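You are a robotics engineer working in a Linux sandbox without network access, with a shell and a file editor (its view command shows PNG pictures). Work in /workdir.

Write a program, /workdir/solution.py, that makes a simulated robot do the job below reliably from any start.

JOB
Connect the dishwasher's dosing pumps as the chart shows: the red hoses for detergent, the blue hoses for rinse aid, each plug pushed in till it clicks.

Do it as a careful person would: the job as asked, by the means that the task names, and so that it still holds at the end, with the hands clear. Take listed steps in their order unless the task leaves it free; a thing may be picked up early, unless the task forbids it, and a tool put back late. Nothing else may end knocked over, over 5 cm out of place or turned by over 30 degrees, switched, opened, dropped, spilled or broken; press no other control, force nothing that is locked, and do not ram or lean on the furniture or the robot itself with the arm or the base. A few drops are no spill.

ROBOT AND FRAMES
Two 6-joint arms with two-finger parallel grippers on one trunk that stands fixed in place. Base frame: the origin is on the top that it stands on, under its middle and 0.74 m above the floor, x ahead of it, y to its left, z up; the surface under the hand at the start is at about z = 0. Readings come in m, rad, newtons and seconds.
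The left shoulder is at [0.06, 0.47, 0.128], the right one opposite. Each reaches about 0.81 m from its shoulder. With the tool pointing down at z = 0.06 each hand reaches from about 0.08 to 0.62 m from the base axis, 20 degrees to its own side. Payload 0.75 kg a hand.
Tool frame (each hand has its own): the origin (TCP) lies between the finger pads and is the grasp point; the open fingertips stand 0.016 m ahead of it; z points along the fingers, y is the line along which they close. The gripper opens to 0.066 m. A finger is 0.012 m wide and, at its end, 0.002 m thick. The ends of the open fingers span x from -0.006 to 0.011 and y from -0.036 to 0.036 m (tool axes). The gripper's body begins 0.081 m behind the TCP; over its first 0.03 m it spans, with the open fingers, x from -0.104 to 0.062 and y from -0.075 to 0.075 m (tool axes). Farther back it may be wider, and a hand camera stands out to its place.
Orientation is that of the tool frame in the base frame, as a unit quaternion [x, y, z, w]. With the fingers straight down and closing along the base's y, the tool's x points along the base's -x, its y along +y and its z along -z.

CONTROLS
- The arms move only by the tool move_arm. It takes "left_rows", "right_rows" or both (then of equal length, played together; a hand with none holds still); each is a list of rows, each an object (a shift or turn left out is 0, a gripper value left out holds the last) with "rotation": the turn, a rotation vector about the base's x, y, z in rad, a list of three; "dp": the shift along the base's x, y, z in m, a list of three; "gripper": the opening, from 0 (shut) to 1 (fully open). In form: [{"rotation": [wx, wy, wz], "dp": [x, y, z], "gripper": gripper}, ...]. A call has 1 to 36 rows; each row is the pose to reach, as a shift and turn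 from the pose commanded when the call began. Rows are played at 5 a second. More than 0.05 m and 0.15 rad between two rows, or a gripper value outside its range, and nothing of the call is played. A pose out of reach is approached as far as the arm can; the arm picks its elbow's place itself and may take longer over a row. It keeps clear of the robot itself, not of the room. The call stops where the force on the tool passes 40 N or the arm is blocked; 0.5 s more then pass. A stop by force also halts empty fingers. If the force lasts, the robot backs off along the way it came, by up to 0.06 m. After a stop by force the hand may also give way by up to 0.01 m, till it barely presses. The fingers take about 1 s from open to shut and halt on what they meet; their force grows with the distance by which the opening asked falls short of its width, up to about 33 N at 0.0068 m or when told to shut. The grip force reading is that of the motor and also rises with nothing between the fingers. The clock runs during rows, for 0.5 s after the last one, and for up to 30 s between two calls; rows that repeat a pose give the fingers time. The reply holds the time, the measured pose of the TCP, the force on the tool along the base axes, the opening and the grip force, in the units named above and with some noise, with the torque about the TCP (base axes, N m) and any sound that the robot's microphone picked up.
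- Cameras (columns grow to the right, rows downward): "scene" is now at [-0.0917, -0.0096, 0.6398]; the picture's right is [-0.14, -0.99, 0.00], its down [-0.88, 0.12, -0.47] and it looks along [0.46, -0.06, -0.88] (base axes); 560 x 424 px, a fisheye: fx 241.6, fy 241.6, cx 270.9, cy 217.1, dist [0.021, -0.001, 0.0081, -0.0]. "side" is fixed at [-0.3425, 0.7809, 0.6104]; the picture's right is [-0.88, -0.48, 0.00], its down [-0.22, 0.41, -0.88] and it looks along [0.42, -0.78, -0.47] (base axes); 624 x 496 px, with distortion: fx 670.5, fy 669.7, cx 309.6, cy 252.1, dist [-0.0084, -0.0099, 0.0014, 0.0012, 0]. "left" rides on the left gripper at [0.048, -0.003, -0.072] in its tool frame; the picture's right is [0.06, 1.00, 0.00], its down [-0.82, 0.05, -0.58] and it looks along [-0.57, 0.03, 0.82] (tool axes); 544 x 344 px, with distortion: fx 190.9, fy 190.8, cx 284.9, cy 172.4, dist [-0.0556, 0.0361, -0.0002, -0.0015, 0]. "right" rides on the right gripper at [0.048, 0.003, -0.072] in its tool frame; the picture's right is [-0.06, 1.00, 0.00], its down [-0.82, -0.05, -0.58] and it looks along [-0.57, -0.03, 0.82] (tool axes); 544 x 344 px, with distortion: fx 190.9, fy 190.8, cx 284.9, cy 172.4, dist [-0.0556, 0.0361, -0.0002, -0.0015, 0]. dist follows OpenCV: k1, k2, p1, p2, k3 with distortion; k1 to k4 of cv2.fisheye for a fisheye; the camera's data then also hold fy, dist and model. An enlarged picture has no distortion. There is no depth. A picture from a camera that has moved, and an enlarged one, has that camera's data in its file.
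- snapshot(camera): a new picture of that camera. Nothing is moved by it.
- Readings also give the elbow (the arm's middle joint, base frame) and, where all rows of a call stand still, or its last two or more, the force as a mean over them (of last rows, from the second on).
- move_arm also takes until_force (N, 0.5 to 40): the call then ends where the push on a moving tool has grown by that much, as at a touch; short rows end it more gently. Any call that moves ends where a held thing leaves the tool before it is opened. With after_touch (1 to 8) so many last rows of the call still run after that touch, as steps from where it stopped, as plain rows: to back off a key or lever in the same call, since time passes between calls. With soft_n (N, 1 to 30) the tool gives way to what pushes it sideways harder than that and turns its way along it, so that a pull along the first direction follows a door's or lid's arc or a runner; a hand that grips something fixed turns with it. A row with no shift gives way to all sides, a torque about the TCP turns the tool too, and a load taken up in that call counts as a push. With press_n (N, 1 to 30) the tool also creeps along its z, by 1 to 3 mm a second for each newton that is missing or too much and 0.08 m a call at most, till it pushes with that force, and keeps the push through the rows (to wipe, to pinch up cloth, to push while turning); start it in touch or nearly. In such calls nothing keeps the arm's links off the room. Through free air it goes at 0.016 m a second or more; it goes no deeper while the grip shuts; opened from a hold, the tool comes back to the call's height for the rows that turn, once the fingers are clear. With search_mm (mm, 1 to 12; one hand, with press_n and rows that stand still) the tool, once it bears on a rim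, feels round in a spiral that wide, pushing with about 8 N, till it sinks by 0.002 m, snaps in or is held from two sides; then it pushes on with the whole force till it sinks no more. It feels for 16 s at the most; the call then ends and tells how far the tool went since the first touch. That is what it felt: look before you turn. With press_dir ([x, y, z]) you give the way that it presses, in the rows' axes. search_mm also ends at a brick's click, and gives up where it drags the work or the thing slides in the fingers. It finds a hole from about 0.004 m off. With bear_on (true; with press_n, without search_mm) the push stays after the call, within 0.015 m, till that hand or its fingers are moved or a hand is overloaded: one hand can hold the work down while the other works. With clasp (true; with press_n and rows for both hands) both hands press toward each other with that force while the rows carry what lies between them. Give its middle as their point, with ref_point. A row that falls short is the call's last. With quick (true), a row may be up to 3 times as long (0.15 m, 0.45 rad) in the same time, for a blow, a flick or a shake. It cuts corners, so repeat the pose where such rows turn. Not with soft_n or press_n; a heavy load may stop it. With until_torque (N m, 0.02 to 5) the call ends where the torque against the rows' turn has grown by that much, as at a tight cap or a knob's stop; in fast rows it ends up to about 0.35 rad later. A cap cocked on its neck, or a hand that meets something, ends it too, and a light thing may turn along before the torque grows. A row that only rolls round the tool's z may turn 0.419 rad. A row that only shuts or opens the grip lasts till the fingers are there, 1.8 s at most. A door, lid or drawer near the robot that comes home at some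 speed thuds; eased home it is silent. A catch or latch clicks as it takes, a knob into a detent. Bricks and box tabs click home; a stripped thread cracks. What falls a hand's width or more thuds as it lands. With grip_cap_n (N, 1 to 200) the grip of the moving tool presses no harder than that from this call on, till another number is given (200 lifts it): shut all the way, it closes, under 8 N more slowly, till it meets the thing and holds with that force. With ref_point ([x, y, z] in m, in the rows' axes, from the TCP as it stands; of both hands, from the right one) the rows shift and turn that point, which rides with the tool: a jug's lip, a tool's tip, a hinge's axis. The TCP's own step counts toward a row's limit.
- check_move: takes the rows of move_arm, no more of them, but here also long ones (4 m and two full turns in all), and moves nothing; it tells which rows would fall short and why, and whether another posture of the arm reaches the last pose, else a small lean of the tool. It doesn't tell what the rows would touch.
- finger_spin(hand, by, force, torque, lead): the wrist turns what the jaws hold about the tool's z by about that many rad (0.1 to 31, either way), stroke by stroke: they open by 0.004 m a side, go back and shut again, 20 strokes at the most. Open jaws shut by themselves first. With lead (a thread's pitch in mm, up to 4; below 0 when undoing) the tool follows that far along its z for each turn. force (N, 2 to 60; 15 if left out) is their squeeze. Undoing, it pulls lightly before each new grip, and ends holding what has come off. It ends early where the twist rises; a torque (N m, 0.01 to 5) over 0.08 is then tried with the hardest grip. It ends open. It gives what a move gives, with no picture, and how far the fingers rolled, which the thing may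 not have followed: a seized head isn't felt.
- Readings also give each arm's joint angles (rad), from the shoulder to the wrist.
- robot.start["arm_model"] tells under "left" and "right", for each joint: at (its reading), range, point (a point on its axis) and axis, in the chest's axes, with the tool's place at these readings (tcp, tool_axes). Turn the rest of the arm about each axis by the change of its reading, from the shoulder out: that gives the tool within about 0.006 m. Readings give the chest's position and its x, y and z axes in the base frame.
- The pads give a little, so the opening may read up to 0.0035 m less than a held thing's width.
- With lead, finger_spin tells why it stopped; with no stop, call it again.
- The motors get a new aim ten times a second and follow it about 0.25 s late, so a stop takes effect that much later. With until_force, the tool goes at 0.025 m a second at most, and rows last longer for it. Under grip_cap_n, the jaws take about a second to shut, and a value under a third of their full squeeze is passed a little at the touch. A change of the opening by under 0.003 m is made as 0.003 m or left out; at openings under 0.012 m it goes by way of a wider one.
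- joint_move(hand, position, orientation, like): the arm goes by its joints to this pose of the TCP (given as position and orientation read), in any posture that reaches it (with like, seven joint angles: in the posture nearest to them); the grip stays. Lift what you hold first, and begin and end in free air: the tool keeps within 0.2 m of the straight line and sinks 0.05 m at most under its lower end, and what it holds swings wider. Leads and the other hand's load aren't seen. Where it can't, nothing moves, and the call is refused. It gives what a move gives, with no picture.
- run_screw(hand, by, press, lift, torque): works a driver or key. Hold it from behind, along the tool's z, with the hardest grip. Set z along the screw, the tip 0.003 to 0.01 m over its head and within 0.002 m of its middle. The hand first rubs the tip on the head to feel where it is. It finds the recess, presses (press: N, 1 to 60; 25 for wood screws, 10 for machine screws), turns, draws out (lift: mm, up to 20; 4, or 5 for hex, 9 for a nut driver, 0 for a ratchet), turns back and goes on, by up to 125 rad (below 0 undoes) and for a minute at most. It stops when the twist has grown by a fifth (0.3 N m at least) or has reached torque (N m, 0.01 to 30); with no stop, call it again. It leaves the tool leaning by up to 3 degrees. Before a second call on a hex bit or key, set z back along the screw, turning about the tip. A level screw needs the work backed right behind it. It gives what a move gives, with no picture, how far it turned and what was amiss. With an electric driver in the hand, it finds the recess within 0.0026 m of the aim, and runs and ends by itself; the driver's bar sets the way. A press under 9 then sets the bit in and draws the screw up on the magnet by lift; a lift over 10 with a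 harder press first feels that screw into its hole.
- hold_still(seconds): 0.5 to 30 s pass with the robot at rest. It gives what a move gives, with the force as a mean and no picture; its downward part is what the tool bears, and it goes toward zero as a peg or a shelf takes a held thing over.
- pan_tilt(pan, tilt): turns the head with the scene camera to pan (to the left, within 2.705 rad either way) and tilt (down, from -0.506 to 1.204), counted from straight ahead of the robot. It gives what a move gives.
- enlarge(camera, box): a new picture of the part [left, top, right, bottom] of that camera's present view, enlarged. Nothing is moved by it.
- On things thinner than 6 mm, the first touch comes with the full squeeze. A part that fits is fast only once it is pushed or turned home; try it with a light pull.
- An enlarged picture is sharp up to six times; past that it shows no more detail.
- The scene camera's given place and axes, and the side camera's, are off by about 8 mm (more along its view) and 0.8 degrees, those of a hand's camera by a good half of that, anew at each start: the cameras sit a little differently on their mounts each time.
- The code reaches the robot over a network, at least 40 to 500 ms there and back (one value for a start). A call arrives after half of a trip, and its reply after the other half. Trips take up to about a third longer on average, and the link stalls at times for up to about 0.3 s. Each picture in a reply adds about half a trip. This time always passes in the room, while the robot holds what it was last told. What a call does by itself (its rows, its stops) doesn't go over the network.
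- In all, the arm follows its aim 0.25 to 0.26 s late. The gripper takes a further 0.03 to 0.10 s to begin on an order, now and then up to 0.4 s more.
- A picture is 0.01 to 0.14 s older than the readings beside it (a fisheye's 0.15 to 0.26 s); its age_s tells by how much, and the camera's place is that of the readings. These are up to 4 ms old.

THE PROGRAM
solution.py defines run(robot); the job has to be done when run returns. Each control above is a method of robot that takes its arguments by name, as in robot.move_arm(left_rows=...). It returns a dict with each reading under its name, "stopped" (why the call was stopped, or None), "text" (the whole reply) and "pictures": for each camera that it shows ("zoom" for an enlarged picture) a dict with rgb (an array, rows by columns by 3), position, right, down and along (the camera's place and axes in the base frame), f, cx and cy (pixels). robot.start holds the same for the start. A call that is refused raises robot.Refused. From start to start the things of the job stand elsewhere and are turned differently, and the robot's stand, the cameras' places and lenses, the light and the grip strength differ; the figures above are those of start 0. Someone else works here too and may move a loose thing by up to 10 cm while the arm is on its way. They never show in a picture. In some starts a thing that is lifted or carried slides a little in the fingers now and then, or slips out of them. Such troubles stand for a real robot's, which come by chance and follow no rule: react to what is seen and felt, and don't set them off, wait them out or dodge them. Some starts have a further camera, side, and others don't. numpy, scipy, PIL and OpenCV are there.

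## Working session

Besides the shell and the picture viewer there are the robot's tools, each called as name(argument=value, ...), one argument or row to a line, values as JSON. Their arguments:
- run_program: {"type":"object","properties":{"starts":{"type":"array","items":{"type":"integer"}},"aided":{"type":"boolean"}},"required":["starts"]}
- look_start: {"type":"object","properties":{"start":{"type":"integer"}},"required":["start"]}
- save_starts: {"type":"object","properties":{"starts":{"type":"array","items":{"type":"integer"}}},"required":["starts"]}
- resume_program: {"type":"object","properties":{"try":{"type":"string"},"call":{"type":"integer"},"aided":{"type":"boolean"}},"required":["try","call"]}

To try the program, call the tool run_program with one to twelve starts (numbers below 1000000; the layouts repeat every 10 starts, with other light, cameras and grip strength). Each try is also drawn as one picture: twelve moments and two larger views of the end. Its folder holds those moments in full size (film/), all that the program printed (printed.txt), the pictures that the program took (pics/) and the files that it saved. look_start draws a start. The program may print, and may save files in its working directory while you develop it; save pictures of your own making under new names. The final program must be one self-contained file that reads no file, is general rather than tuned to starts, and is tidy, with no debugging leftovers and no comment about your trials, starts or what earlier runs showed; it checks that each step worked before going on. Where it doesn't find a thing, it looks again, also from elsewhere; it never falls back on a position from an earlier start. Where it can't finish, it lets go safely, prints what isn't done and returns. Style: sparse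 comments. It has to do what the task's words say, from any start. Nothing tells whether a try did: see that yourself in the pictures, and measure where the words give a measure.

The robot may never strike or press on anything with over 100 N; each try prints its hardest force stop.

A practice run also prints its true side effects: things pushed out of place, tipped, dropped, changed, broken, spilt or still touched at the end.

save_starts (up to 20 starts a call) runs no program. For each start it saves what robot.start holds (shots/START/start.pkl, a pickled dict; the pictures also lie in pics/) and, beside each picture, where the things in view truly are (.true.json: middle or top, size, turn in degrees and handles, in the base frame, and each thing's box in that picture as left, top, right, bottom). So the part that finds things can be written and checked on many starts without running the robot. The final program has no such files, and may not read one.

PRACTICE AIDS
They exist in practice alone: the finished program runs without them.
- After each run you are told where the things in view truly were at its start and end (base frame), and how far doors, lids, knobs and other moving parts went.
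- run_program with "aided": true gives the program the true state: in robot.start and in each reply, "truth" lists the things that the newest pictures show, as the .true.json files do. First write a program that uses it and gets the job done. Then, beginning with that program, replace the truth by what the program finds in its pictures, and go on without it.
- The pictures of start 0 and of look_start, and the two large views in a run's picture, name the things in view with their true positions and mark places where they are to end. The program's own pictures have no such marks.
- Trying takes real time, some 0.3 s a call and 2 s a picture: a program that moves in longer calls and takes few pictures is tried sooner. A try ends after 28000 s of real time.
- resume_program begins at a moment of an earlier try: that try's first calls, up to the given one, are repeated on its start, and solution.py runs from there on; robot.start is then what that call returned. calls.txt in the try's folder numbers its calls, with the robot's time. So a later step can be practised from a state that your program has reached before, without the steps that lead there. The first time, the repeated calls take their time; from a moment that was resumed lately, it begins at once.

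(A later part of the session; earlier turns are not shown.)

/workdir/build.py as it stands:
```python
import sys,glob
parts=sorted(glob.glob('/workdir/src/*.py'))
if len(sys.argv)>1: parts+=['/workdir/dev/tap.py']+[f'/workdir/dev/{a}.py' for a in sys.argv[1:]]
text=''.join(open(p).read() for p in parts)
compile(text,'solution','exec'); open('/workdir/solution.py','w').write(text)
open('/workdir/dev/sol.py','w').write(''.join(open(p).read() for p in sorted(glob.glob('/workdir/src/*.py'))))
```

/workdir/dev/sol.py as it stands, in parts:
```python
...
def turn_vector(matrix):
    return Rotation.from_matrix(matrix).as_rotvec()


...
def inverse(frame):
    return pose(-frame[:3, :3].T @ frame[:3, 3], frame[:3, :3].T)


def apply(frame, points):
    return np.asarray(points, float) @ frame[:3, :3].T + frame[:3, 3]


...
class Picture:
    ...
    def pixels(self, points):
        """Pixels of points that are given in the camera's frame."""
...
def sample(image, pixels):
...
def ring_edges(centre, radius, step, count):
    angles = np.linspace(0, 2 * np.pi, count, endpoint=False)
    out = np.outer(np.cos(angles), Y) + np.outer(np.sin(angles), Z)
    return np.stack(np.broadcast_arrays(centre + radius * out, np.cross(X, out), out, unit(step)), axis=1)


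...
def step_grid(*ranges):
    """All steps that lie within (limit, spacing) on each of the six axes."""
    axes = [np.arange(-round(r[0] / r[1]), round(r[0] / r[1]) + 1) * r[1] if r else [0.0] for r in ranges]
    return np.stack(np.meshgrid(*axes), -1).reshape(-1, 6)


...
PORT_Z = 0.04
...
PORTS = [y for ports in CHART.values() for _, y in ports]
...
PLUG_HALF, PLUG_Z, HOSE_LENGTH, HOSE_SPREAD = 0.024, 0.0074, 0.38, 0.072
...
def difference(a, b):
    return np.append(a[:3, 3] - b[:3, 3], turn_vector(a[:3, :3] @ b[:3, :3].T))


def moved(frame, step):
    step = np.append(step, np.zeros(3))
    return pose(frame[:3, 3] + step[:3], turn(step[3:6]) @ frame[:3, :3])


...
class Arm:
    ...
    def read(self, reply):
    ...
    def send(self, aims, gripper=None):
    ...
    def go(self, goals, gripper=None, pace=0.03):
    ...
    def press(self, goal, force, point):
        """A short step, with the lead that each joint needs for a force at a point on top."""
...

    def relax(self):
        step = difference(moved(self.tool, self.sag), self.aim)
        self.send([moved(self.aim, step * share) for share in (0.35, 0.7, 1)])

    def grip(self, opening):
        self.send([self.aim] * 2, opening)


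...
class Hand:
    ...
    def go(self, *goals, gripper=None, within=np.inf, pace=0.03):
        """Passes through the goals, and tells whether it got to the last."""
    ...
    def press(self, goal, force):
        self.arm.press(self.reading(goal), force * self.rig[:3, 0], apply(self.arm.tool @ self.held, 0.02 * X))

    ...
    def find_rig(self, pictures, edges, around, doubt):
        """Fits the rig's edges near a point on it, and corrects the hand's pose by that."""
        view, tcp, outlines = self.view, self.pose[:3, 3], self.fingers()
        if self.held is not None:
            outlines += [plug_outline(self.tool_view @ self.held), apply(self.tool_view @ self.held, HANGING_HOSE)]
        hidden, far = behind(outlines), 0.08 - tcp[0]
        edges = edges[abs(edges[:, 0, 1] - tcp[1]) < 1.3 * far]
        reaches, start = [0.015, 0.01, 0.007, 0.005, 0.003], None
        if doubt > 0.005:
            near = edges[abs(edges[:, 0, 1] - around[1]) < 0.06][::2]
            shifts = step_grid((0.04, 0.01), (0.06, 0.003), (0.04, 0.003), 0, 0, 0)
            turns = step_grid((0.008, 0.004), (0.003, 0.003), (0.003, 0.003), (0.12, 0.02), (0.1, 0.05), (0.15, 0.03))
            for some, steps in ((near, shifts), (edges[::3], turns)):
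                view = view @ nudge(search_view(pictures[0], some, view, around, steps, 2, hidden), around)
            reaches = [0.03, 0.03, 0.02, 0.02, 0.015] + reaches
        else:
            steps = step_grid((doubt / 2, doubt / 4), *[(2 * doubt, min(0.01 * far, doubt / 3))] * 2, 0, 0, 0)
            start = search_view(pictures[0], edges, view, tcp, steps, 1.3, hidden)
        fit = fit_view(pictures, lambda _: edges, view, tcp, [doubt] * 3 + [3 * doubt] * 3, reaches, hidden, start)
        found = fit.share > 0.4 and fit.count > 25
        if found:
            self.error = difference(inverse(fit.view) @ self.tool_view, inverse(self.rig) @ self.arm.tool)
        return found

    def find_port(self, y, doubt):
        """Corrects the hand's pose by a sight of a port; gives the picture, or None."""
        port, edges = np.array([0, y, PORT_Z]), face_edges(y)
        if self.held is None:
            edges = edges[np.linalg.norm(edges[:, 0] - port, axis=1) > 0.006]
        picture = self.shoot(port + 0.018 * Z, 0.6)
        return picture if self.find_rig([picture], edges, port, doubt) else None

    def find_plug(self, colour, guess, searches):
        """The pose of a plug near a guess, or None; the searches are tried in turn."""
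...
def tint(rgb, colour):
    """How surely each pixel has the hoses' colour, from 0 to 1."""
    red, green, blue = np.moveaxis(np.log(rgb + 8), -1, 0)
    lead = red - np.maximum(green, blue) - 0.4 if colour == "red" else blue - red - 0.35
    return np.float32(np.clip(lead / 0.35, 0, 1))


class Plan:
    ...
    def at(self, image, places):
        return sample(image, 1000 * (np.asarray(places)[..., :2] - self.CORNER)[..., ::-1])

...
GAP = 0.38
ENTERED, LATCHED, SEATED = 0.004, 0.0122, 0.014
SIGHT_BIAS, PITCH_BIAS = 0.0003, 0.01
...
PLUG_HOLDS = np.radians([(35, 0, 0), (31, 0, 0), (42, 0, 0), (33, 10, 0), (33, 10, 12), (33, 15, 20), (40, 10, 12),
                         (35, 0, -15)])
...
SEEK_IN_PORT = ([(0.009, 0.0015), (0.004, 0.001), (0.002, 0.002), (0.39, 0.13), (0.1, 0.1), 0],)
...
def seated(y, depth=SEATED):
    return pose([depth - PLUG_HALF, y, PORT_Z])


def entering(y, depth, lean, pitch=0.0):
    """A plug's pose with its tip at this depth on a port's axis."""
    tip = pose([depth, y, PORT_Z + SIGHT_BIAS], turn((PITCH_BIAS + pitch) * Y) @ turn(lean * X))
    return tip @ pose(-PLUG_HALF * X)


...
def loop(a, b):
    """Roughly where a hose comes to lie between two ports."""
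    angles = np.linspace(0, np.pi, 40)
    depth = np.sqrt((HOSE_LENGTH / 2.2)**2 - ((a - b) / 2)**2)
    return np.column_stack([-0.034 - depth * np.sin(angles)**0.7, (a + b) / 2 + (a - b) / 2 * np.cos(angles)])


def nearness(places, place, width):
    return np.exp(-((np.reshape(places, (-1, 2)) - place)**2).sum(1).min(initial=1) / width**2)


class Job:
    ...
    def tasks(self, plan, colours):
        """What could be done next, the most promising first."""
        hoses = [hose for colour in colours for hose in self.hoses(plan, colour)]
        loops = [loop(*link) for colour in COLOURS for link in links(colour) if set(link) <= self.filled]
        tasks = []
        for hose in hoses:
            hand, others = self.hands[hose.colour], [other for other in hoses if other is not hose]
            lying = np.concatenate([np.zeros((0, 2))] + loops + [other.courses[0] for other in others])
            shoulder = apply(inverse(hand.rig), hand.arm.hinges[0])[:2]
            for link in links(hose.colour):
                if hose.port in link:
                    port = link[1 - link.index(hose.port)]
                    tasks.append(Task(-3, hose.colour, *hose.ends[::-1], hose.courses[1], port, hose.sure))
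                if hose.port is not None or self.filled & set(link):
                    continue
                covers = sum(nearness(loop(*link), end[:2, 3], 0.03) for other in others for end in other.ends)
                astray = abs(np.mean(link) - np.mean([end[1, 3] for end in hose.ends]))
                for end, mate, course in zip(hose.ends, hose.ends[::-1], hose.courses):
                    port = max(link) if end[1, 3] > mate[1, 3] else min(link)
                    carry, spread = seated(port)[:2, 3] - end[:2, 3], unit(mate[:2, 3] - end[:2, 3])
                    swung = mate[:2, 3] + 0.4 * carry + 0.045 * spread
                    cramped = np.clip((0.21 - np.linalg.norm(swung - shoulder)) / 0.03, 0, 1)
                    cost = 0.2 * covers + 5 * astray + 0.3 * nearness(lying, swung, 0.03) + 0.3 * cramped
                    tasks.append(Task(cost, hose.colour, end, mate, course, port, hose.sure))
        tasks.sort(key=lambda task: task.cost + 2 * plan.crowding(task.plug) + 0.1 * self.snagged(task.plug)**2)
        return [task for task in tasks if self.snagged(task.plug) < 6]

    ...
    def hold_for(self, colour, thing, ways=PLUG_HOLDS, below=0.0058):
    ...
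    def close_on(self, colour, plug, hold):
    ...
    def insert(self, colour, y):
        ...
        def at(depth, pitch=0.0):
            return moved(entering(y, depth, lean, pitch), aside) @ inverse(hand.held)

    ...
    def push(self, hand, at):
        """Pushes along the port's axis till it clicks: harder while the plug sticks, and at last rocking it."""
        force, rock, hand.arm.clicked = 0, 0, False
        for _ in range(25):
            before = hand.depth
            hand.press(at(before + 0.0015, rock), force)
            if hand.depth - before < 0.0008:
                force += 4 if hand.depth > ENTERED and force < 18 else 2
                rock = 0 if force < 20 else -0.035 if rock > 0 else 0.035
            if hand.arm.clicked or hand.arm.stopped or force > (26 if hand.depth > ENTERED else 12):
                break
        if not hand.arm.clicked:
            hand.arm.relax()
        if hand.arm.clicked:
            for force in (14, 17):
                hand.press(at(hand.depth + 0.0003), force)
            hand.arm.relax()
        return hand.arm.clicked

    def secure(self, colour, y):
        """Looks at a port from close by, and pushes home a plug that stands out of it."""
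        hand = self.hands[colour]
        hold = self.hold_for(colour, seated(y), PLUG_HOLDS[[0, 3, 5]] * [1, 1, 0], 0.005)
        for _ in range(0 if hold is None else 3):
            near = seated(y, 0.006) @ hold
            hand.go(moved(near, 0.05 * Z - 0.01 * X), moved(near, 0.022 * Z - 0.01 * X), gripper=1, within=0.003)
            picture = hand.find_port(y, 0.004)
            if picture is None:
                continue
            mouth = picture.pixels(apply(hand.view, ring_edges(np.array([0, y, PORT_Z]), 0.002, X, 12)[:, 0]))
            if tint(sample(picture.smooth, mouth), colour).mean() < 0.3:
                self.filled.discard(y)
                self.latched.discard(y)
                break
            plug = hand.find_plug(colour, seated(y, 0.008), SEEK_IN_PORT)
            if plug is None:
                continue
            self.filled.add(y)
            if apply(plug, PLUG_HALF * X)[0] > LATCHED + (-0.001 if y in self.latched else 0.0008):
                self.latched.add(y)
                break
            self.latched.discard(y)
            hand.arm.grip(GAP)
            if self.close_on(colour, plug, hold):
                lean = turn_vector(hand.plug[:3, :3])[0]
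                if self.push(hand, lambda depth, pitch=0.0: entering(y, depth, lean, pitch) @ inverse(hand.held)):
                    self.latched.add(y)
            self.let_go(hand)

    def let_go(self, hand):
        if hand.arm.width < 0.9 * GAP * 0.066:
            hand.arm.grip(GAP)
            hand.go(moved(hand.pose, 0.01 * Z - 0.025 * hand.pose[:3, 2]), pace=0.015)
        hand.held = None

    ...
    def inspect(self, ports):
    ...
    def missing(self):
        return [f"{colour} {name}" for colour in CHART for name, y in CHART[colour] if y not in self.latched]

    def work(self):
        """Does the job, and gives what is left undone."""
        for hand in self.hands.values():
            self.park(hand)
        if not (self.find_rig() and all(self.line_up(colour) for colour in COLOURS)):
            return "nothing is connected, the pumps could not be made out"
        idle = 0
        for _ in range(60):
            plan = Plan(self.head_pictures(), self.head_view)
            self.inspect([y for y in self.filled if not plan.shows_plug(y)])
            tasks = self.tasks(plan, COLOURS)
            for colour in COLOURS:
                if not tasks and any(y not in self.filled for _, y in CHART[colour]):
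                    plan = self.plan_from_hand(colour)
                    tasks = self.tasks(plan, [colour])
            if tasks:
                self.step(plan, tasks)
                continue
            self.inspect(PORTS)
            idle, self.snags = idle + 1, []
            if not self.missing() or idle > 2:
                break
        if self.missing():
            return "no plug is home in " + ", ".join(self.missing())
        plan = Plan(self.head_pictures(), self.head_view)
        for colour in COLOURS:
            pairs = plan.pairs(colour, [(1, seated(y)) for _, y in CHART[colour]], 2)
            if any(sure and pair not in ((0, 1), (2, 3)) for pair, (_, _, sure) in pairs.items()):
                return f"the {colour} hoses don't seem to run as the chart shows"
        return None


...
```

```bash
cd /workdir; python3 - <<'E'
def sub(f, a, b):
    s=open(f).read(); assert s.count(a)==1,(f,a,s.count(a)); open(f,'w').write(s.replace(a,b))
f='src/f_job.py'
sub('src/d_hand.py','''            steps = step_grid((doubt / 2, doubt / 4), *[(2 * doubt, min(0.01 * far, doubt / 3))] * 2, 0, 0, 0)
''','''            along = (doubt / 2, doubt / 4) if self.held is None else (2 * doubt, doubt / 2)
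            steps = step_grid(along, *[(2 * doubt, min(0.01 * far, doubt / 3))] * 2, 0, 0, 0)
''')
sub(f,'ENTERED, LATCHED, SEATED = 0.004, 0.0122, 0.014','ENTERED, LATCHED, FLUSH, SEATED = 0.004, 0.0122, 0.013, 0.014')
sub(f,'''def nearness(''','''def bends_left(course):
    steps = np.diff(course @ [1, 1j])
    return np.angle(steps[1:] / steps[:-1]).sum() > 0


def nearness(''')
sub(f,'port = max(link) if end[1, 3] > mate[1, 3] else min(link)','port = max(link) if bends_left(course) else min(link)')
sub(f,'''        if not hand.arm.clicked:
            hand.arm.relax()
        if hand.arm.clicked:
            for force in (14, 17):
                hand.press(at(hand.depth + 0.0003), force)
            hand.arm.relax()
        return hand.arm.clicked
''','''        if not hand.arm.clicked:
            hand.press(at(hand.depth + 0.0003), 6)
        if hand.arm.clicked:
            # The push stays on till the fingers open, so that they can't draw the plug back.
            for force in (14, 17, 10):
                hand.press(at(hand.depth + 0.0003), force)
        return hand.arm.clicked
''')
sub('src/c_arm.py','''    def relax(self):
        step = difference(moved(self.tool, self.sag), self.aim)
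        self.send([moved(self.aim, step * share) for share in (0.35, 0.7, 1)])

''','')
s=open(f).read(); a=s.index('    def secure('); b=s.index('    def let_go(')
s=s[:a]+'''    def secure(self, colour, y):
        """Looks at a port from close by, and pushes home a plug that stands out of it."""
        hand, heard, pushed = self.hands[colour], y in self.latched, False
        hold = self.hold_for(colour, seated(y), PLUG_HOLDS[[0, 3, 5]] * [1, 1, 0], 0.005)
        for _ in range(0 if hold is None else 4):
            near = seated(y, 0.006) @ hold
            hand.go(moved(near, 0.05 * Z - 0.01 * X), moved(near, 0.022 * Z - 0.01 * X), gripper=1, within=0.003)
            picture = hand.find_port(y, 0.004)
            if picture is None:
                continue
            mouth = picture.pixels(apply(hand.view, ring_edges(np.array([0, y, PORT_Z]), 0.002, X, 12)[:, 0]))
            if tint(sample(picture.smooth, mouth), colour).mean() < 0.3:
                self.filled.discard(y)
                self.latched.discard(y)
                break
            plug = hand.find_plug(colour, seated(y, 0.008), SEEK_IN_PORT)
            if plug is None:
                continue
            self.filled.add(y)
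            # Seen from behind and above, a plug that seems higher than its port lies deeper.
            if apply(plug, PLUG_HALF * X)[0] + plug[2, 3] - PORT_Z > (LATCHED if heard and pushed else FLUSH):
                self.latched.add(y)
                break
            self.latched.discard(y)
            hand.arm.grip(GAP)
            if self.close_on(colour, plug, hold):
                lean, pushed = turn_vector(hand.plug[:3, :3])[0], True
                heard |= self.push(hand, lambda depth, pitch=0.0: entering(y, depth, lean, pitch) @ inverse(hand.held))
            self.let_go(hand)

'''+s[b:]
open(f,'w').write(s)
sub(f,'''            if not self.missing() or idle > 2:
                break
        if self.missing():''','''            if not self.missing() or idle > 2:
                break
        else:
            self.inspect(PORTS)
        if self.missing():''')
sub(f,'for _ in range(60):','for _ in range(80):')
E
python3 build.py dbg drop; cp dev/sol.py dev/sol029.py; awk 'length>120{print FILENAME": "FNR": "length}' src/*.py; python3 - <<'E'
import sys; sys.path.insert(0,'/workdir/dev')
from sol import *
print(bends_left(loop(0.3,0.1)), bends_left(loop(0.1,0.3)), loop(0.3,0.1)[[0,-1]])
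E
```

```text
True False [[-0.034  0.3  ]
 [-0.034  0.1  ]]
```

run_program(
  starts=[65,75,85,95,86,71,72,73],
  aided=true,
)

```text
start 65: the program ran to its end; ended at 1055 s after 621 calls; force stops 0; side effects: none; picture: runs/029_start65/film.png
truly, at the start (base frame, m): red hose middle [0.128, 0.206, 0.004]; red hose plug middle [0.225, 0.274, 0.007], turned -73.0 degrees; red hose plug middle [0.247, 0.205, 0.007], turned -73.0 degrees; red hose middle [0.143, 0.081, 0.004]; red hose plug middle [0.259, 0.105, 0.007], turned -96.0 degrees; red hose plug middle [0.252, 0.033, 0.007], turned -96.0 degrees; blue hose middle [0.053, -0.204, 0.006]; blue hose plug middle [0.159, -0.24, 0.01], turned 84.0 degrees; blue hose plug middle [0.143, -0.26, 0.01], turned 42.0 degrees; blue hose middle [0.141, -0.073, 0.004]; blue hose plug middle [0.249, -0.016, 0.007], turned -77.0 degrees; blue hose plug middle [0.254, -0.083, 0.007], turned -76.0 degrees
truly, at the end (base frame, m): red hose middle [0.18, 0.285, 0.022]; red hose plug middle [0.29, 0.35, 0.04], turned -90.0 degrees; red hose plug middle [0.29, 0.219, 0.04], turned -91.0 degrees; red hose middle [0.179, 0.108, 0.022]; red hose plug middle [0.29, 0.165, 0.04], turned -90.0 degrees; red hose plug middle [0.29, 0.05, 0.04], turned -91.0 degrees; blue hose middle [0.184, -0.219, 0.031]; blue hose plug middle [0.29, -0.31, 0.04], turned 89.0 degrees; blue hose plug middle [0.29, -0.126, 0.04], turned 92.0 degrees; blue hose middle [0.183, -0.095, 0.022]; blue hose plug middle [0.29, -0.01, 0.04], turned -88.0 degrees; blue hose plug middle [0.29, -0.179, 0.04], turned -90.0 degrees
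All eight plugs are clicked in as the chart shows.
|28:0.199D|45:0.33+|84:0.199+|127:0.03+|169:0.145D|191:draw0.145|205:0.145+|250:-0.03D|270:-0.199D|290:-0.199+|336:-0.03+|379:-0.33D|399:-0.145D|416:-0.33+|456:-0.145+|498:.....jjj...

start 75: the program ran to its end; ended at 866 s after 578 calls; force stops 0; side effects: none; picture: runs/029_start75/film.png
truly, at the start (base frame, m): red hose middle [0.128, 0.206, 0.004]; red hose plug middle [0.225, 0.274, 0.007], turned -73.0 degrees; red hose plug middle [0.247, 0.205, 0.007], turned -73.0 degrees; red hose middle [0.143, 0.081, 0.004]; red hose plug middle [0.259, 0.105, 0.007], turned -96.0 degrees; red hose plug middle [0.252, 0.033, 0.007], turned -96.0 degrees; blue hose middle [0.053, -0.204, 0.006]; blue hose plug middle [0.159, -0.24, 0.01], turned 84.0 degrees; blue hose plug middle [0.143, -0.26, 0.01], turned 42.0 degrees; blue hose middle [0.141, -0.073, 0.004]; blue hose plug middle [0.249, -0.016, 0.007], turned -77.0 degrees; blue hose plug middle [0.254, -0.083, 0.007], turned -76.0 degrees
truly, at the end (base frame, m): red hose middle [0.18, 0.285, 0.022]; red hose plug middle [0.29, 0.35, 0.04], turned -90.0 degrees; red hose plug middle [0.29, 0.219, 0.04], turned -90.0 degrees; red hose middle [0.179, 0.108, 0.022]; red hose plug middle [0.29, 0.165, 0.04], turned -90.0 degrees; red hose plug middle [0.29, 0.05, 0.04], turned -90.0 degrees; blue hose middle [0.184, -0.217, 0.029]; blue hose plug middle [0.29, -0.31, 0.04], turned 89.0 degrees; blue hose plug middle [0.29, -0.125, 0.04], turned 90.0 degrees; blue hose middle [0.183, -0.095, 0.023]; blue hose plug middle [0.29, -0.01, 0.04], turned -89.0 degrees; blue hose plug middle [0.29, -0.179, 0.04], turned -90.0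 degrees
All eight plugs are clicked in as the chart shows.
|28:0.33D|46:0.199+|85:0.33+|129:0.03+|173:0.145D|192:0.145+|238:-0.03D|260:-0.199D|279:-0.199 NOINS|296:-0.03+|341:-0.199+|383:draw-0.33|394:-0.33D|411:-0.145D|428:-0.33+|468:draw-0.145|479:draw-0.145|489:-0.145+|529:........

start 85: the program ran to its end; ended at 828 s after 542 calls; force stops 0; side effects: none; picture: runs/029_start85/film.png
truly, at the start (base frame, m): red hose middle [0.128, 0.206, 0.004]; red hose plug middle [0.225, 0.274, 0.007], turned -73.0 degrees; red hose plug middle [0.247, 0.205, 0.007], turned -73.0 degrees; red hose middle [0.143, 0.081, 0.004]; red hose plug middle [0.26, 0.105, 0.007], turned -96.0 degrees; red hose plug middle [0.252, 0.033, 0.007], turned -96.0 degrees; blue hose middle [0.053, -0.204, 0.006]; blue hose plug middle [0.158, -0.24, 0.01], turned 84.0 degrees; blue hose plug middle [0.143, -0.26, 0.01], turned 42.0 degrees; blue hose middle [0.141, -0.073, 0.004]; blue hose plug middle [0.249, -0.016, 0.007], turned -77.0 degrees; blue hose plug middle [0.254, -0.084, 0.007], turned -76.0 degrees
truly, at the end (base frame, m): red hose middle [0.18, 0.284, 0.022]; red hose plug middle [0.29, 0.35, 0.04], turned -90.0 degrees; red hose plug middle [0.29, 0.219, 0.04], turned -90.0 degrees; red hose middle [0.179, 0.108, 0.022]; red hose plug middle [0.29, 0.165, 0.04], turned -91.0 degrees; red hose plug middle [0.29, 0.05, 0.04], turned -90.0 degrees; blue hose middle [0.184, -0.218, 0.03]; blue hose plug middle [0.29, -0.31, 0.04], turned 90.0 degrees; blue hose plug middle [0.29, -0.125, 0.04], turned 90.0 degrees; blue hose middle [0.183, -0.094, 0.022]; blue hose plug middle [0.29, -0.01, 0.04], turned -90.0 degrees; blue hose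 plug middle [0.29, -0.179, 0.04], turned -91.0 degrees
All eight plugs are clicked in as the chart shows.
|28:0.199+|72:0.33D|95:0.33+|138:0.03+|181:0.145D|200:0.145+|240:-0.03+|279:-0.199D|297:-0.199+|338:draw-0.33|350:-0.145D|367:-0.33D|388:-0.145+|430:-0.33+|469:.....j...

start 95: the program ran to its end; ended at 688 s after 529 calls; force stops 0; side effects: none; picture: runs/029_start95/film.png
truly, at the start (base frame, m): red hose middle [0.128, 0.206, 0.004]; red hose plug middle [0.225, 0.274, 0.007], turned -73.0 degrees; red hose plug middle [0.247, 0.205, 0.007], turned -73.0 degrees; red hose middle [0.143, 0.081, 0.004]; red hose plug middle [0.26, 0.105, 0.007], turned -96.0 degrees; red hose plug middle [0.252, 0.033, 0.007], turned -96.0 degrees; blue hose middle [0.053, -0.204, 0.006]; blue hose plug middle [0.158, -0.24, 0.01], turned 84.0 degrees; blue hose plug middle [0.143, -0.26, 0.01], turned 42.0 degrees; blue hose middle [0.141, -0.073, 0.004]; blue hose plug middle [0.249, -0.016, 0.007], turned -77.0 degrees; blue hose plug middle [0.254, -0.084, 0.007], turned -76.0 degrees
truly, at the end (base frame, m): red hose middle [0.18, 0.285, 0.022]; red hose plug middle [0.29, 0.35, 0.04], turned -90.0 degrees; red hose plug middle [0.29, 0.219, 0.04], turned -90.0 degrees; red hose middle [0.179, 0.109, 0.022]; red hose plug middle [0.289, 0.165, 0.04], turned -91.0 degrees; red hose plug middle [0.29, 0.05, 0.04], turned -91.0 degrees; blue hose middle [0.184, -0.217, 0.03]; blue hose plug middle [0.29, -0.31, 0.04], turned 89.0 degrees; blue hose plug middle [0.29, -0.125, 0.04], turned 90.0 degrees; blue hose middle [0.183, -0.095, 0.022]; blue hose plug middle [0.29, -0.01, 0.04], turned -89.0 degrees; blue hose plug middle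 [0.29, -0.179, 0.04], turned -90.0 degrees
All eight plugs are clicked in as the chart shows.
|28:0.33+|74:0.199D|92:0.199+|139:0.03D|160:0.145D|180:0.145+|221:0.03+|267:-0.03+|310:-0.199D|330:-0.199+|372:-0.33D|392:-0.145+|431:-0.33+|477:........

start 86: the program ran to its end; ended at 840 s after 536 calls; force stops 0; side effects: none; picture: runs/029_start86/film.png
truly, at the start (base frame, m): red hose middle [0.009, 0.241, 0.004]; red hose plug middle [0.081, 0.336, 0.007], turned -55.0 degrees; red hose plug middle [0.123, 0.277, 0.007], turned -54.0 degrees; red hose middle [0.044, 0.098, 0.004]; red hose plug middle [0.143, 0.164, 0.007], turned -74.0 degrees; red hose plug middle [0.163, 0.094, 0.007], turned -74.0 degrees; blue hose middle [0.04, -0.304, 0.004]; blue hose plug middle [0.156, -0.276, 0.007], turned -94.0 degrees; blue hose plug middle [0.151, -0.348, 0.007], turned -94.0 degrees; blue hose middle [0.062, -0.146, 0.004]; blue hose plug middle [0.134, -0.051, 0.007], turned -55.0 degrees; blue hose plug middle [0.175, -0.11, 0.007], turned -55.0 degrees
truly, at the end (base frame, m): red hose middle [0.13, 0.285, 0.022]; red hose plug middle [0.24, 0.35, 0.04], turned -90.0 degrees; red hose plug middle [0.24, 0.219, 0.04], turned -90.0 degrees; red hose middle [0.129, 0.109, 0.022]; red hose plug middle [0.24, 0.165, 0.04], turned -91.0 degrees; red hose plug middle [0.24, 0.05, 0.04], turned -91.0 degrees; blue hose middle [0.134, -0.218, 0.026]; blue hose plug middle [0.24, -0.125, 0.04], turned -88.0 degrees; blue hose plug middle [0.24, -0.31, 0.04], turned -91.0 degrees; blue hose middle [0.133, -0.094, 0.021]; blue hose plug middle [0.24, -0.01, 0.04], turned -90.0 degrees; blue hose plug middle [0.24, -0.179,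 0.04], turned -91.0 degrees
All eight plugs are clicked in as the chart shows.
|28:-0.03+|73:-0.199D|93:-0.199+|137:0.03D|155:0.03+|200:0.145D|217:0.145+|259:0.33D|277:~0.33+|320:0.199D|337:0.199+|374:~-0.33+|424:-0.145D|446:-0.145+|489:........

start 71: the program ran to its end; ended at 845 s after 527 calls; force stops 0; side effects: none; picture: runs/029_start71/film.png
truly, at the start (base frame, m): red hose middle [0.086, 0.285, 0.004]; red hose plug middle [0.184, 0.352, 0.007], turned -73.0 degrees; red hose plug middle [0.205, 0.283, 0.007], turned -73.0 degrees; red hose middle [0.084, 0.116, 0.004]; red hose plug middle [0.197, 0.154, 0.007], turned -89.0 degrees; red hose plug middle [0.198, 0.082, 0.007], turned -89.0 degrees; blue hose middle [0.129, -0.284, 0.004]; blue hose plug middle [0.242, -0.247, 0.007], turned -90.0 degrees; blue hose plug middle [0.243, -0.319, 0.007], turned -90.0 degrees; blue hose middle [0.09, -0.118, 0.004]; blue hose plug middle [0.171, -0.031, 0.007], turned -60.0 degrees; blue hose plug middle [0.207, -0.094, 0.007], turned -60.0 degrees
truly, at the end (base frame, m): red hose middle [0.18, 0.285, 0.022]; red hose plug middle [0.29, 0.35, 0.04], turned -90.0 degrees; red hose plug middle [0.29, 0.219, 0.04], turned -91.0 degrees; red hose middle [0.179, 0.109, 0.022]; red hose plug middle [0.29, 0.165, 0.04], turned -91.0 degrees; red hose plug middle [0.29, 0.05, 0.04], turned -91.0 degrees; blue hose middle [0.184, -0.217, 0.026]; blue hose plug middle [0.29, -0.125, 0.04], turned -89.0 degrees; blue hose plug middle [0.29, -0.31, 0.04], turned -90.0 degrees; blue hose middle [0.183, -0.095, 0.021]; blue hose plug middle [0.29, -0.01, 0.04], turned -89.0 degrees; blue hose plug middle [0.29, -0.179, 0.04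], turned -90.0 degrees
All eight plugs are clicked in as the chart shows.
|28:0.145D|48:0.03D|68:0.145+|114:0.03+|158:-0.03D|176:~0.33+|222:0.199D|239:0.199+|281:-0.03+|324:-0.199D|343:-0.199+|388:-0.145+|433:-0.33+|477:........

start 72: the program ran to its end; ended at 829 s after 571 calls; force stops 0; side effects: none; picture: runs/029_start72/film.png
truly, at the start (base frame, m): red hose middle [-0.013, 0.224, 0.004]; red hose plug middle [0.091, 0.282, 0.007], turned -79.0 degrees; red hose plug middle [0.106, 0.211, 0.007], turned -79.0 degrees; red hose middle [0.041, 0.108, 0.004]; red hose plug middle [0.16, 0.104, 0.007], turned -110.0 degrees; red hose plug middle [0.136, 0.036, 0.007], turned -110.0 degrees; blue hose middle [0.056, -0.276, 0.004]; blue hose plug middle [0.159, -0.218, 0.007], turned -78.0 degrees; blue hose plug middle [0.174, -0.288, 0.007], turned -78.0 degrees; blue hose middle [0.112, -0.107, 0.004]; blue hose plug middle [0.216, -0.049, 0.007], turned -79.0 degrees; blue hose plug middle [0.23, -0.119, 0.007], turned -79.0 degrees
truly, at the end (base frame, m): red hose middle [0.18, 0.285, 0.022]; red hose plug middle [0.29, 0.35, 0.04], turned -90.0 degrees; red hose plug middle [0.29, 0.219, 0.04], turned -90.0 degrees; red hose middle [0.179, 0.108, 0.022]; red hose plug middle [0.29, 0.165, 0.04], turned -91.0 degrees; red hose plug middle [0.29, 0.05, 0.04], turned -90.0 degrees; blue hose middle [0.184, -0.216, 0.025]; blue hose plug middle [0.29, -0.125, 0.04], turned -90.0 degrees; blue hose plug middle [0.29, -0.31, 0.04], turned -91.0 degrees; blue hose middle [0.183, -0.094, 0.021]; blue hose plug middle [0.29, -0.01, 0.04], turned -90.0 degrees; blue hose plug middle [0.29, -0.179, 0.04], turned -91.0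 degrees
All eight plugs are clicked in as the chart shows.
|28:-0.03D|48:-0.199D|67:-0.03+|109:-0.199+|152:-0.145D|171:-0.33D|189:-0.33+|230:draw-0.145|241:-0.145+|285:0.33D|305:~0.33+|353:0.199D|374:0.199+|416:0.03+|459:0.145D|477:0.145+|520:........

start 73: the program ran to its end; ended at 719 s after 536 calls; force stops 2, the hardest at 51 N; side effects: none; picture: runs/029_start73/film.png
truly, at the start (base frame, m): red hose middle [0.05, 0.284, 0.004]; red hose plug middle [0.168, 0.277, 0.007], turned -110.0 degrees; red hose plug middle [0.143, 0.21, 0.007], turned -110.0 degrees; red hose middle [0.097, 0.172, 0.004]; red hose plug middle [0.215, 0.162, 0.007], turned -113.0 degrees; red hose plug middle [0.187, 0.095, 0.007], turned -113.0 degrees; blue hose middle [0.046, -0.292, 0.004]; blue hose plug middle [0.159, -0.255, 0.007], turned -90.0 degrees; blue hose plug middle [0.159, -0.327, 0.007], turned -90.0 degrees; blue hose middle [0.135, -0.101, 0.004]; blue hose plug middle [0.252, -0.126, 0.007], turned -120.0 degrees; blue hose plug middle [0.216, -0.188, 0.007], turned -120.0 degrees
truly, at the end (base frame, m): red hose middle [0.18, 0.284, 0.021]; red hose plug middle [0.29, 0.35, 0.039], turned -91.0 degrees; red hose plug middle [0.29, 0.219, 0.04], turned -90.0 degrees; red hose middle [0.179, 0.109, 0.022]; red hose plug middle [0.29, 0.165, 0.04], turned -91.0 degrees; red hose plug middle [0.29, 0.05, 0.04], turned -91.0 degrees; blue hose middle [0.184, -0.217, 0.025]; blue hose plug middle [0.29, -0.125, 0.04], turned -90.0 degrees; blue hose plug middle [0.29, -0.31, 0.04], turned -91.0 degrees; blue hose middle [0.183, -0.095, 0.021]; blue hose plug middle [0.29, -0.01, 0.04], turned -89.0 degrees; blue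 hose plug middle [0.29, -0.179, 0.04], turned -91.0 degrees
All eight plugs are clicked in as the chart shows.
|28:0.03+|76:0.145D|94:0.145+|139:0.199D|156:0.199+|193:0.33 NOINS|210:0.33+|249:-0.199D|268:-0.03+|313:-0.199+|351:-0.145D|369:-0.33D|388:-0.145+|430:-0.33+|472:j........
```

```bash
cd /workdir; ls; wc -l src/*.py; grep -n stopped runs/029_start73/dbg.txt | head -20
```

```text
build.py
dev
pics
runs
shots
solution.py
src
start0
  204 src/a_vis.py
  120 src/b_models.py
  106 src/c_arm.py
  147 src/d_hand.py
  136 src/e_scene.py
  436 src/f_job.py
 1149 total
642:[487]   press 12 [14.4  0.8 -0. ] T[14. -0. -1.] 0 3 E[0.4 0.3 1.2] [-3.2  0.3  5.3]  stopped in row 3 (left hand): the force on the tool passed its limit at 40 N (the readings are from after the stop); the commanded pose is now the measured one
```

```bash
cd /workdir; cat build.py; cat dev/lg.sh; cat dev/dbg.py
```

```text
import sys,glob
parts=sorted(glob.glob('/workdir/src/*.py'))
if len(sys.argv)>1: parts+=['/workdir/dev/tap.py']+[f'/workdir/dev/{a}.py' for a in sys.argv[1:]]
text=''.join(open(p).read() for p in parts)
compile(text,'solution','exec'); open('/workdir/solution.py','w').write(text)
open('/workdir/dev/sol.py','w').write(''.join(open(p).read() for p in sorted(glob.glob('/workdir/src/*.py'))))
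#!/bin/bash
# lg.sh RUN FROM TO
awk -v a=$2 -v b=$3 '{n=substr($1,2)+0; if(n>=a&&n<=b)print}' runs/$1/dbg.txt | grep -vE "plugs |trace " | sed -E 's/ sd \[[^]]*\]\[[^]]*\]//; s/ +/ /g; s/go (right|left) //; s/\[ /[/g; s/ True *$//' | cut -c1-${4:-170}
import io, functools, traceback
OUT = io.StringIO(); SHORT = []
def P(*a): print(f'[{len(LOG)-1}]', *a, file=OUT)
_fit = fit_view; LAST = {}; KEEP = []
def fit_view(pictures, edges_of, *a, **k):
    f = _fit(pictures, edges_of, *a, **k); LAST['fit'] = f
    im = overlay(pictures[-1], f.view, edges_of(f.view))[::-1, ::-1, ::-1]
    cv2.imwrite(f'ov_{len(LOG)-1:03d}.jpg', im)
    return f
def truth_near(hand, p):
    try:
        T = [t for t in hand.robot.last.get('truth', []) if 'plug' in t['name']]
        q = apply(hand.rig, p[:3, 3]); t = min(T, key=lambda t: np.linalg.norm(q - t['centre']))
        return f"truth {t['centre']} {t['yaw']+90} {t['tilt']}"
    except Exception: return ''
def wrap(cls, name, after):
    f = getattr(cls, name)
    @functools.wraps(f)
    def g(self, *a, **k):
        r = f(self, *a, **k); after(self, r, *a, **k); return r
    setattr(cls, name, g)
def tipof(h): 
    p = h.pose @ h.held; t = apply(p, PLUG_HALF * X); y = min((y for c in CHART.values() for _, y in c), key=lambda y: abs(y - t[1]))
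    return (t - [0, y, PORT_Z]) * 1000
def a_go(h, r, *goals, **k):
    P(' go', h.side, goals[-1][:3, 3] * 1000, 'miss', difference(h.pose, goals[-1])[:3] * 1000, 'F', h.arm.force, r, h.arm.stopped or '', h.robot.last.get('heard', ''), '' if h.held is None else f'tip {tipof(h)}')
wrap(Hand, 'go', a_go)
wrap(Hand, 'find_fingers', lambda h, r: P('fingers', r, ff(LAST['fit'])))
wrap(Hand, 'find_rig', lambda h, r, *a: P('rig', r, h.error * 1000, ff(LAST['fit']), '' if h.held is None else f'tip {tipof(h)}'))
wrap(Hand, 'find_plug', lambda h, r, *a: P('plug', None if r is None else mm(r) + truth_near(h, r), ff(LAST['fit'])))
wrap(Job, 'check_grip', lambda j, r, c: P('grip', r, j.hands[c].arm.width, apply(inverse(j.hands[c].held), FINGERTIP) * 1000, np.degrees(turn_vector((grasp(0.61, 0, 0, 0) @ j.hands[c].held)[:3, :3])), f"{LAST['fit'].share:.2f}"))
def tr(h):
    try:
        t = apply(h.plug, PLUG_HALF * X); y = min((y for c in CHART.values() for _, y in c), key=lambda y: abs(y - t[1]))
        T = [t for t in h.robot.last['truth'] if 'plug' in t['name']]; x0 = 0.3 if h.rig[0, 3] > 0.275 else 0.25
        t = min(T, key=lambda t: np.linalg.norm(np.array(t['centre']) - [x0 - 0.024, y + 0.02, 0.04]))
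        e = (h.plug[:3, 3] - np.array(t['centre']) + [x0, 0.02, 0]) * 1000
        return f"T{(np.array(t['centre']) - [x0 - 0.024, y + 0.02, 0.04]) * 1000} {t['yaw'] + 90:.0f} {t['tilt'] - 90} E{e}"
    except Exception: return ''
wrap(Hand, 'press', lambda h, r, g, f: P('  press', f, tipof(h), tr(h), h.arm.force, h.robot.last.get('heard', ''), h.arm.stopped or ''))
wrap(Hand, 'reaches', lambda h, r, *g: P('  reaches', r, mm(g[-1])[:24], '' if r else h.robot.last['text'][22:150]))
CUR = {}
def a_tasks(j, r, plan, colours):
    CUR['im'] = np.ascontiguousarray(plan.rgb.astype('u1')); CUR['n'] = len(LOG) - 1
    P('TASKS', [(round(float(t.cost), 2), round(float(plan.crowding(t.plug)), 2), t.colour[0], str(t.plug[:2, 3] * 1000), t.port, t.sure) for t in r[:5]])
    cv2.imwrite(f"plan_{CUR['n']:03d}.jpg", CUR['im'][::-1, ::-1, ::-1]); SHORT.append(f"|{CUR['n']}")
def arrow(a, b, colour):
    px = lambda p: tuple(np.round(1000 * (np.asarray(p)[:2] - Plan.CORNER)[::-1]).astype(np.int32))
    cv2.arrowedLine(CUR['im'], px(a), px(b), colour, 2); cv2.imwrite(f"plan_{CUR['n']:03d}.jpg", CUR['im'][::-1, ::-1, ::-1])
wrap(Job, 'tasks', a_tasks)
wrap(Job, 'free_spot', lambda j, r, plan, t, *a: (arrow(t.plug[:3, 3], r, (255, 255, 0)), P('SPOT', r * 1000)))
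wrap(Job, 'pick', lambda j, r, plan, t, h: (arrow(t.plug[:3, 3], [0, t.port], (0, 255, 0)), P('PICK', r, mm(t.plug), t.port), SHORT.append(f'{t.port}' + ('' if r else ' NOPICK'))))
wrap(Job, 'draw_clear', lambda j, r, plan, t: (P('DRAW', mm(t.plug), j.hands[t.colour].arm.width), SHORT.append(f'draw{t.port}')))
wrap(Plan, 'plugs', lambda p, r, c, n: P('plugs', c, [(round(float(a), 2), str(q[:2, 3] * 1000), round(np.degrees(heading(q)))) for a, q in r]))
wrap(Plan, 'trace', lambda p, r, *a: P('trace', [round(float(c)) for c, _ in r]))
wrap(Plan, 'pairs', lambda p, r, *a: P('trace pairs', {k: v[2] for k, v in r.items()}))
wrap(Job, 'push', lambda j, r, h, at: (P('PUSH', r), SHORT.append('+' if r else 'j' if h.depth > ENTERED else 'm')))
wrap(Job, 'insert', lambda j, r, *a: (P('INSERT', r), SHORT.append('' if r else ' NOINS')))
wrap(Job, 'hold_for', lambda j, r, *a: (P('HOLD', None if r is None else np.degrees(turn_vector(r[:3, :3] @ facing(0, 0).T))), SHORT.append('~' if r is not None and abs(r[2, 1]) > 0.05 else '')))
wrap(Job, 'secure', lambda j, r, c, y: (P('SECURE', y, y in j.latched), SHORT.append('.' if y in j.latched else f' s{y}!')))
wrap(Job, 'plan_from_hand', lambda j, r, c: SHORT.append(' HANDPLAN'))
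wrap(Job, 'find_rig', lambda j, r: P('HEADRIG', r, ff(LAST['fit'])))
_init = Job.__init__
def init(self, robot):
    global JOB; JOB = self; _init(self, robot)
Job.__init__ = init
_run = run
def run(robot):
    try: _run(Tap(robot))
    except Exception: traceback.print_exc(file=OUT); print(traceback.format_exc()[-600:])
    finally:
        dump(); open('dbg.txt', 'w').write(OUT.getvalue()); print(''.join(x if x[:1] != '|' else x + ':' for x in SHORT)[-900:])
```

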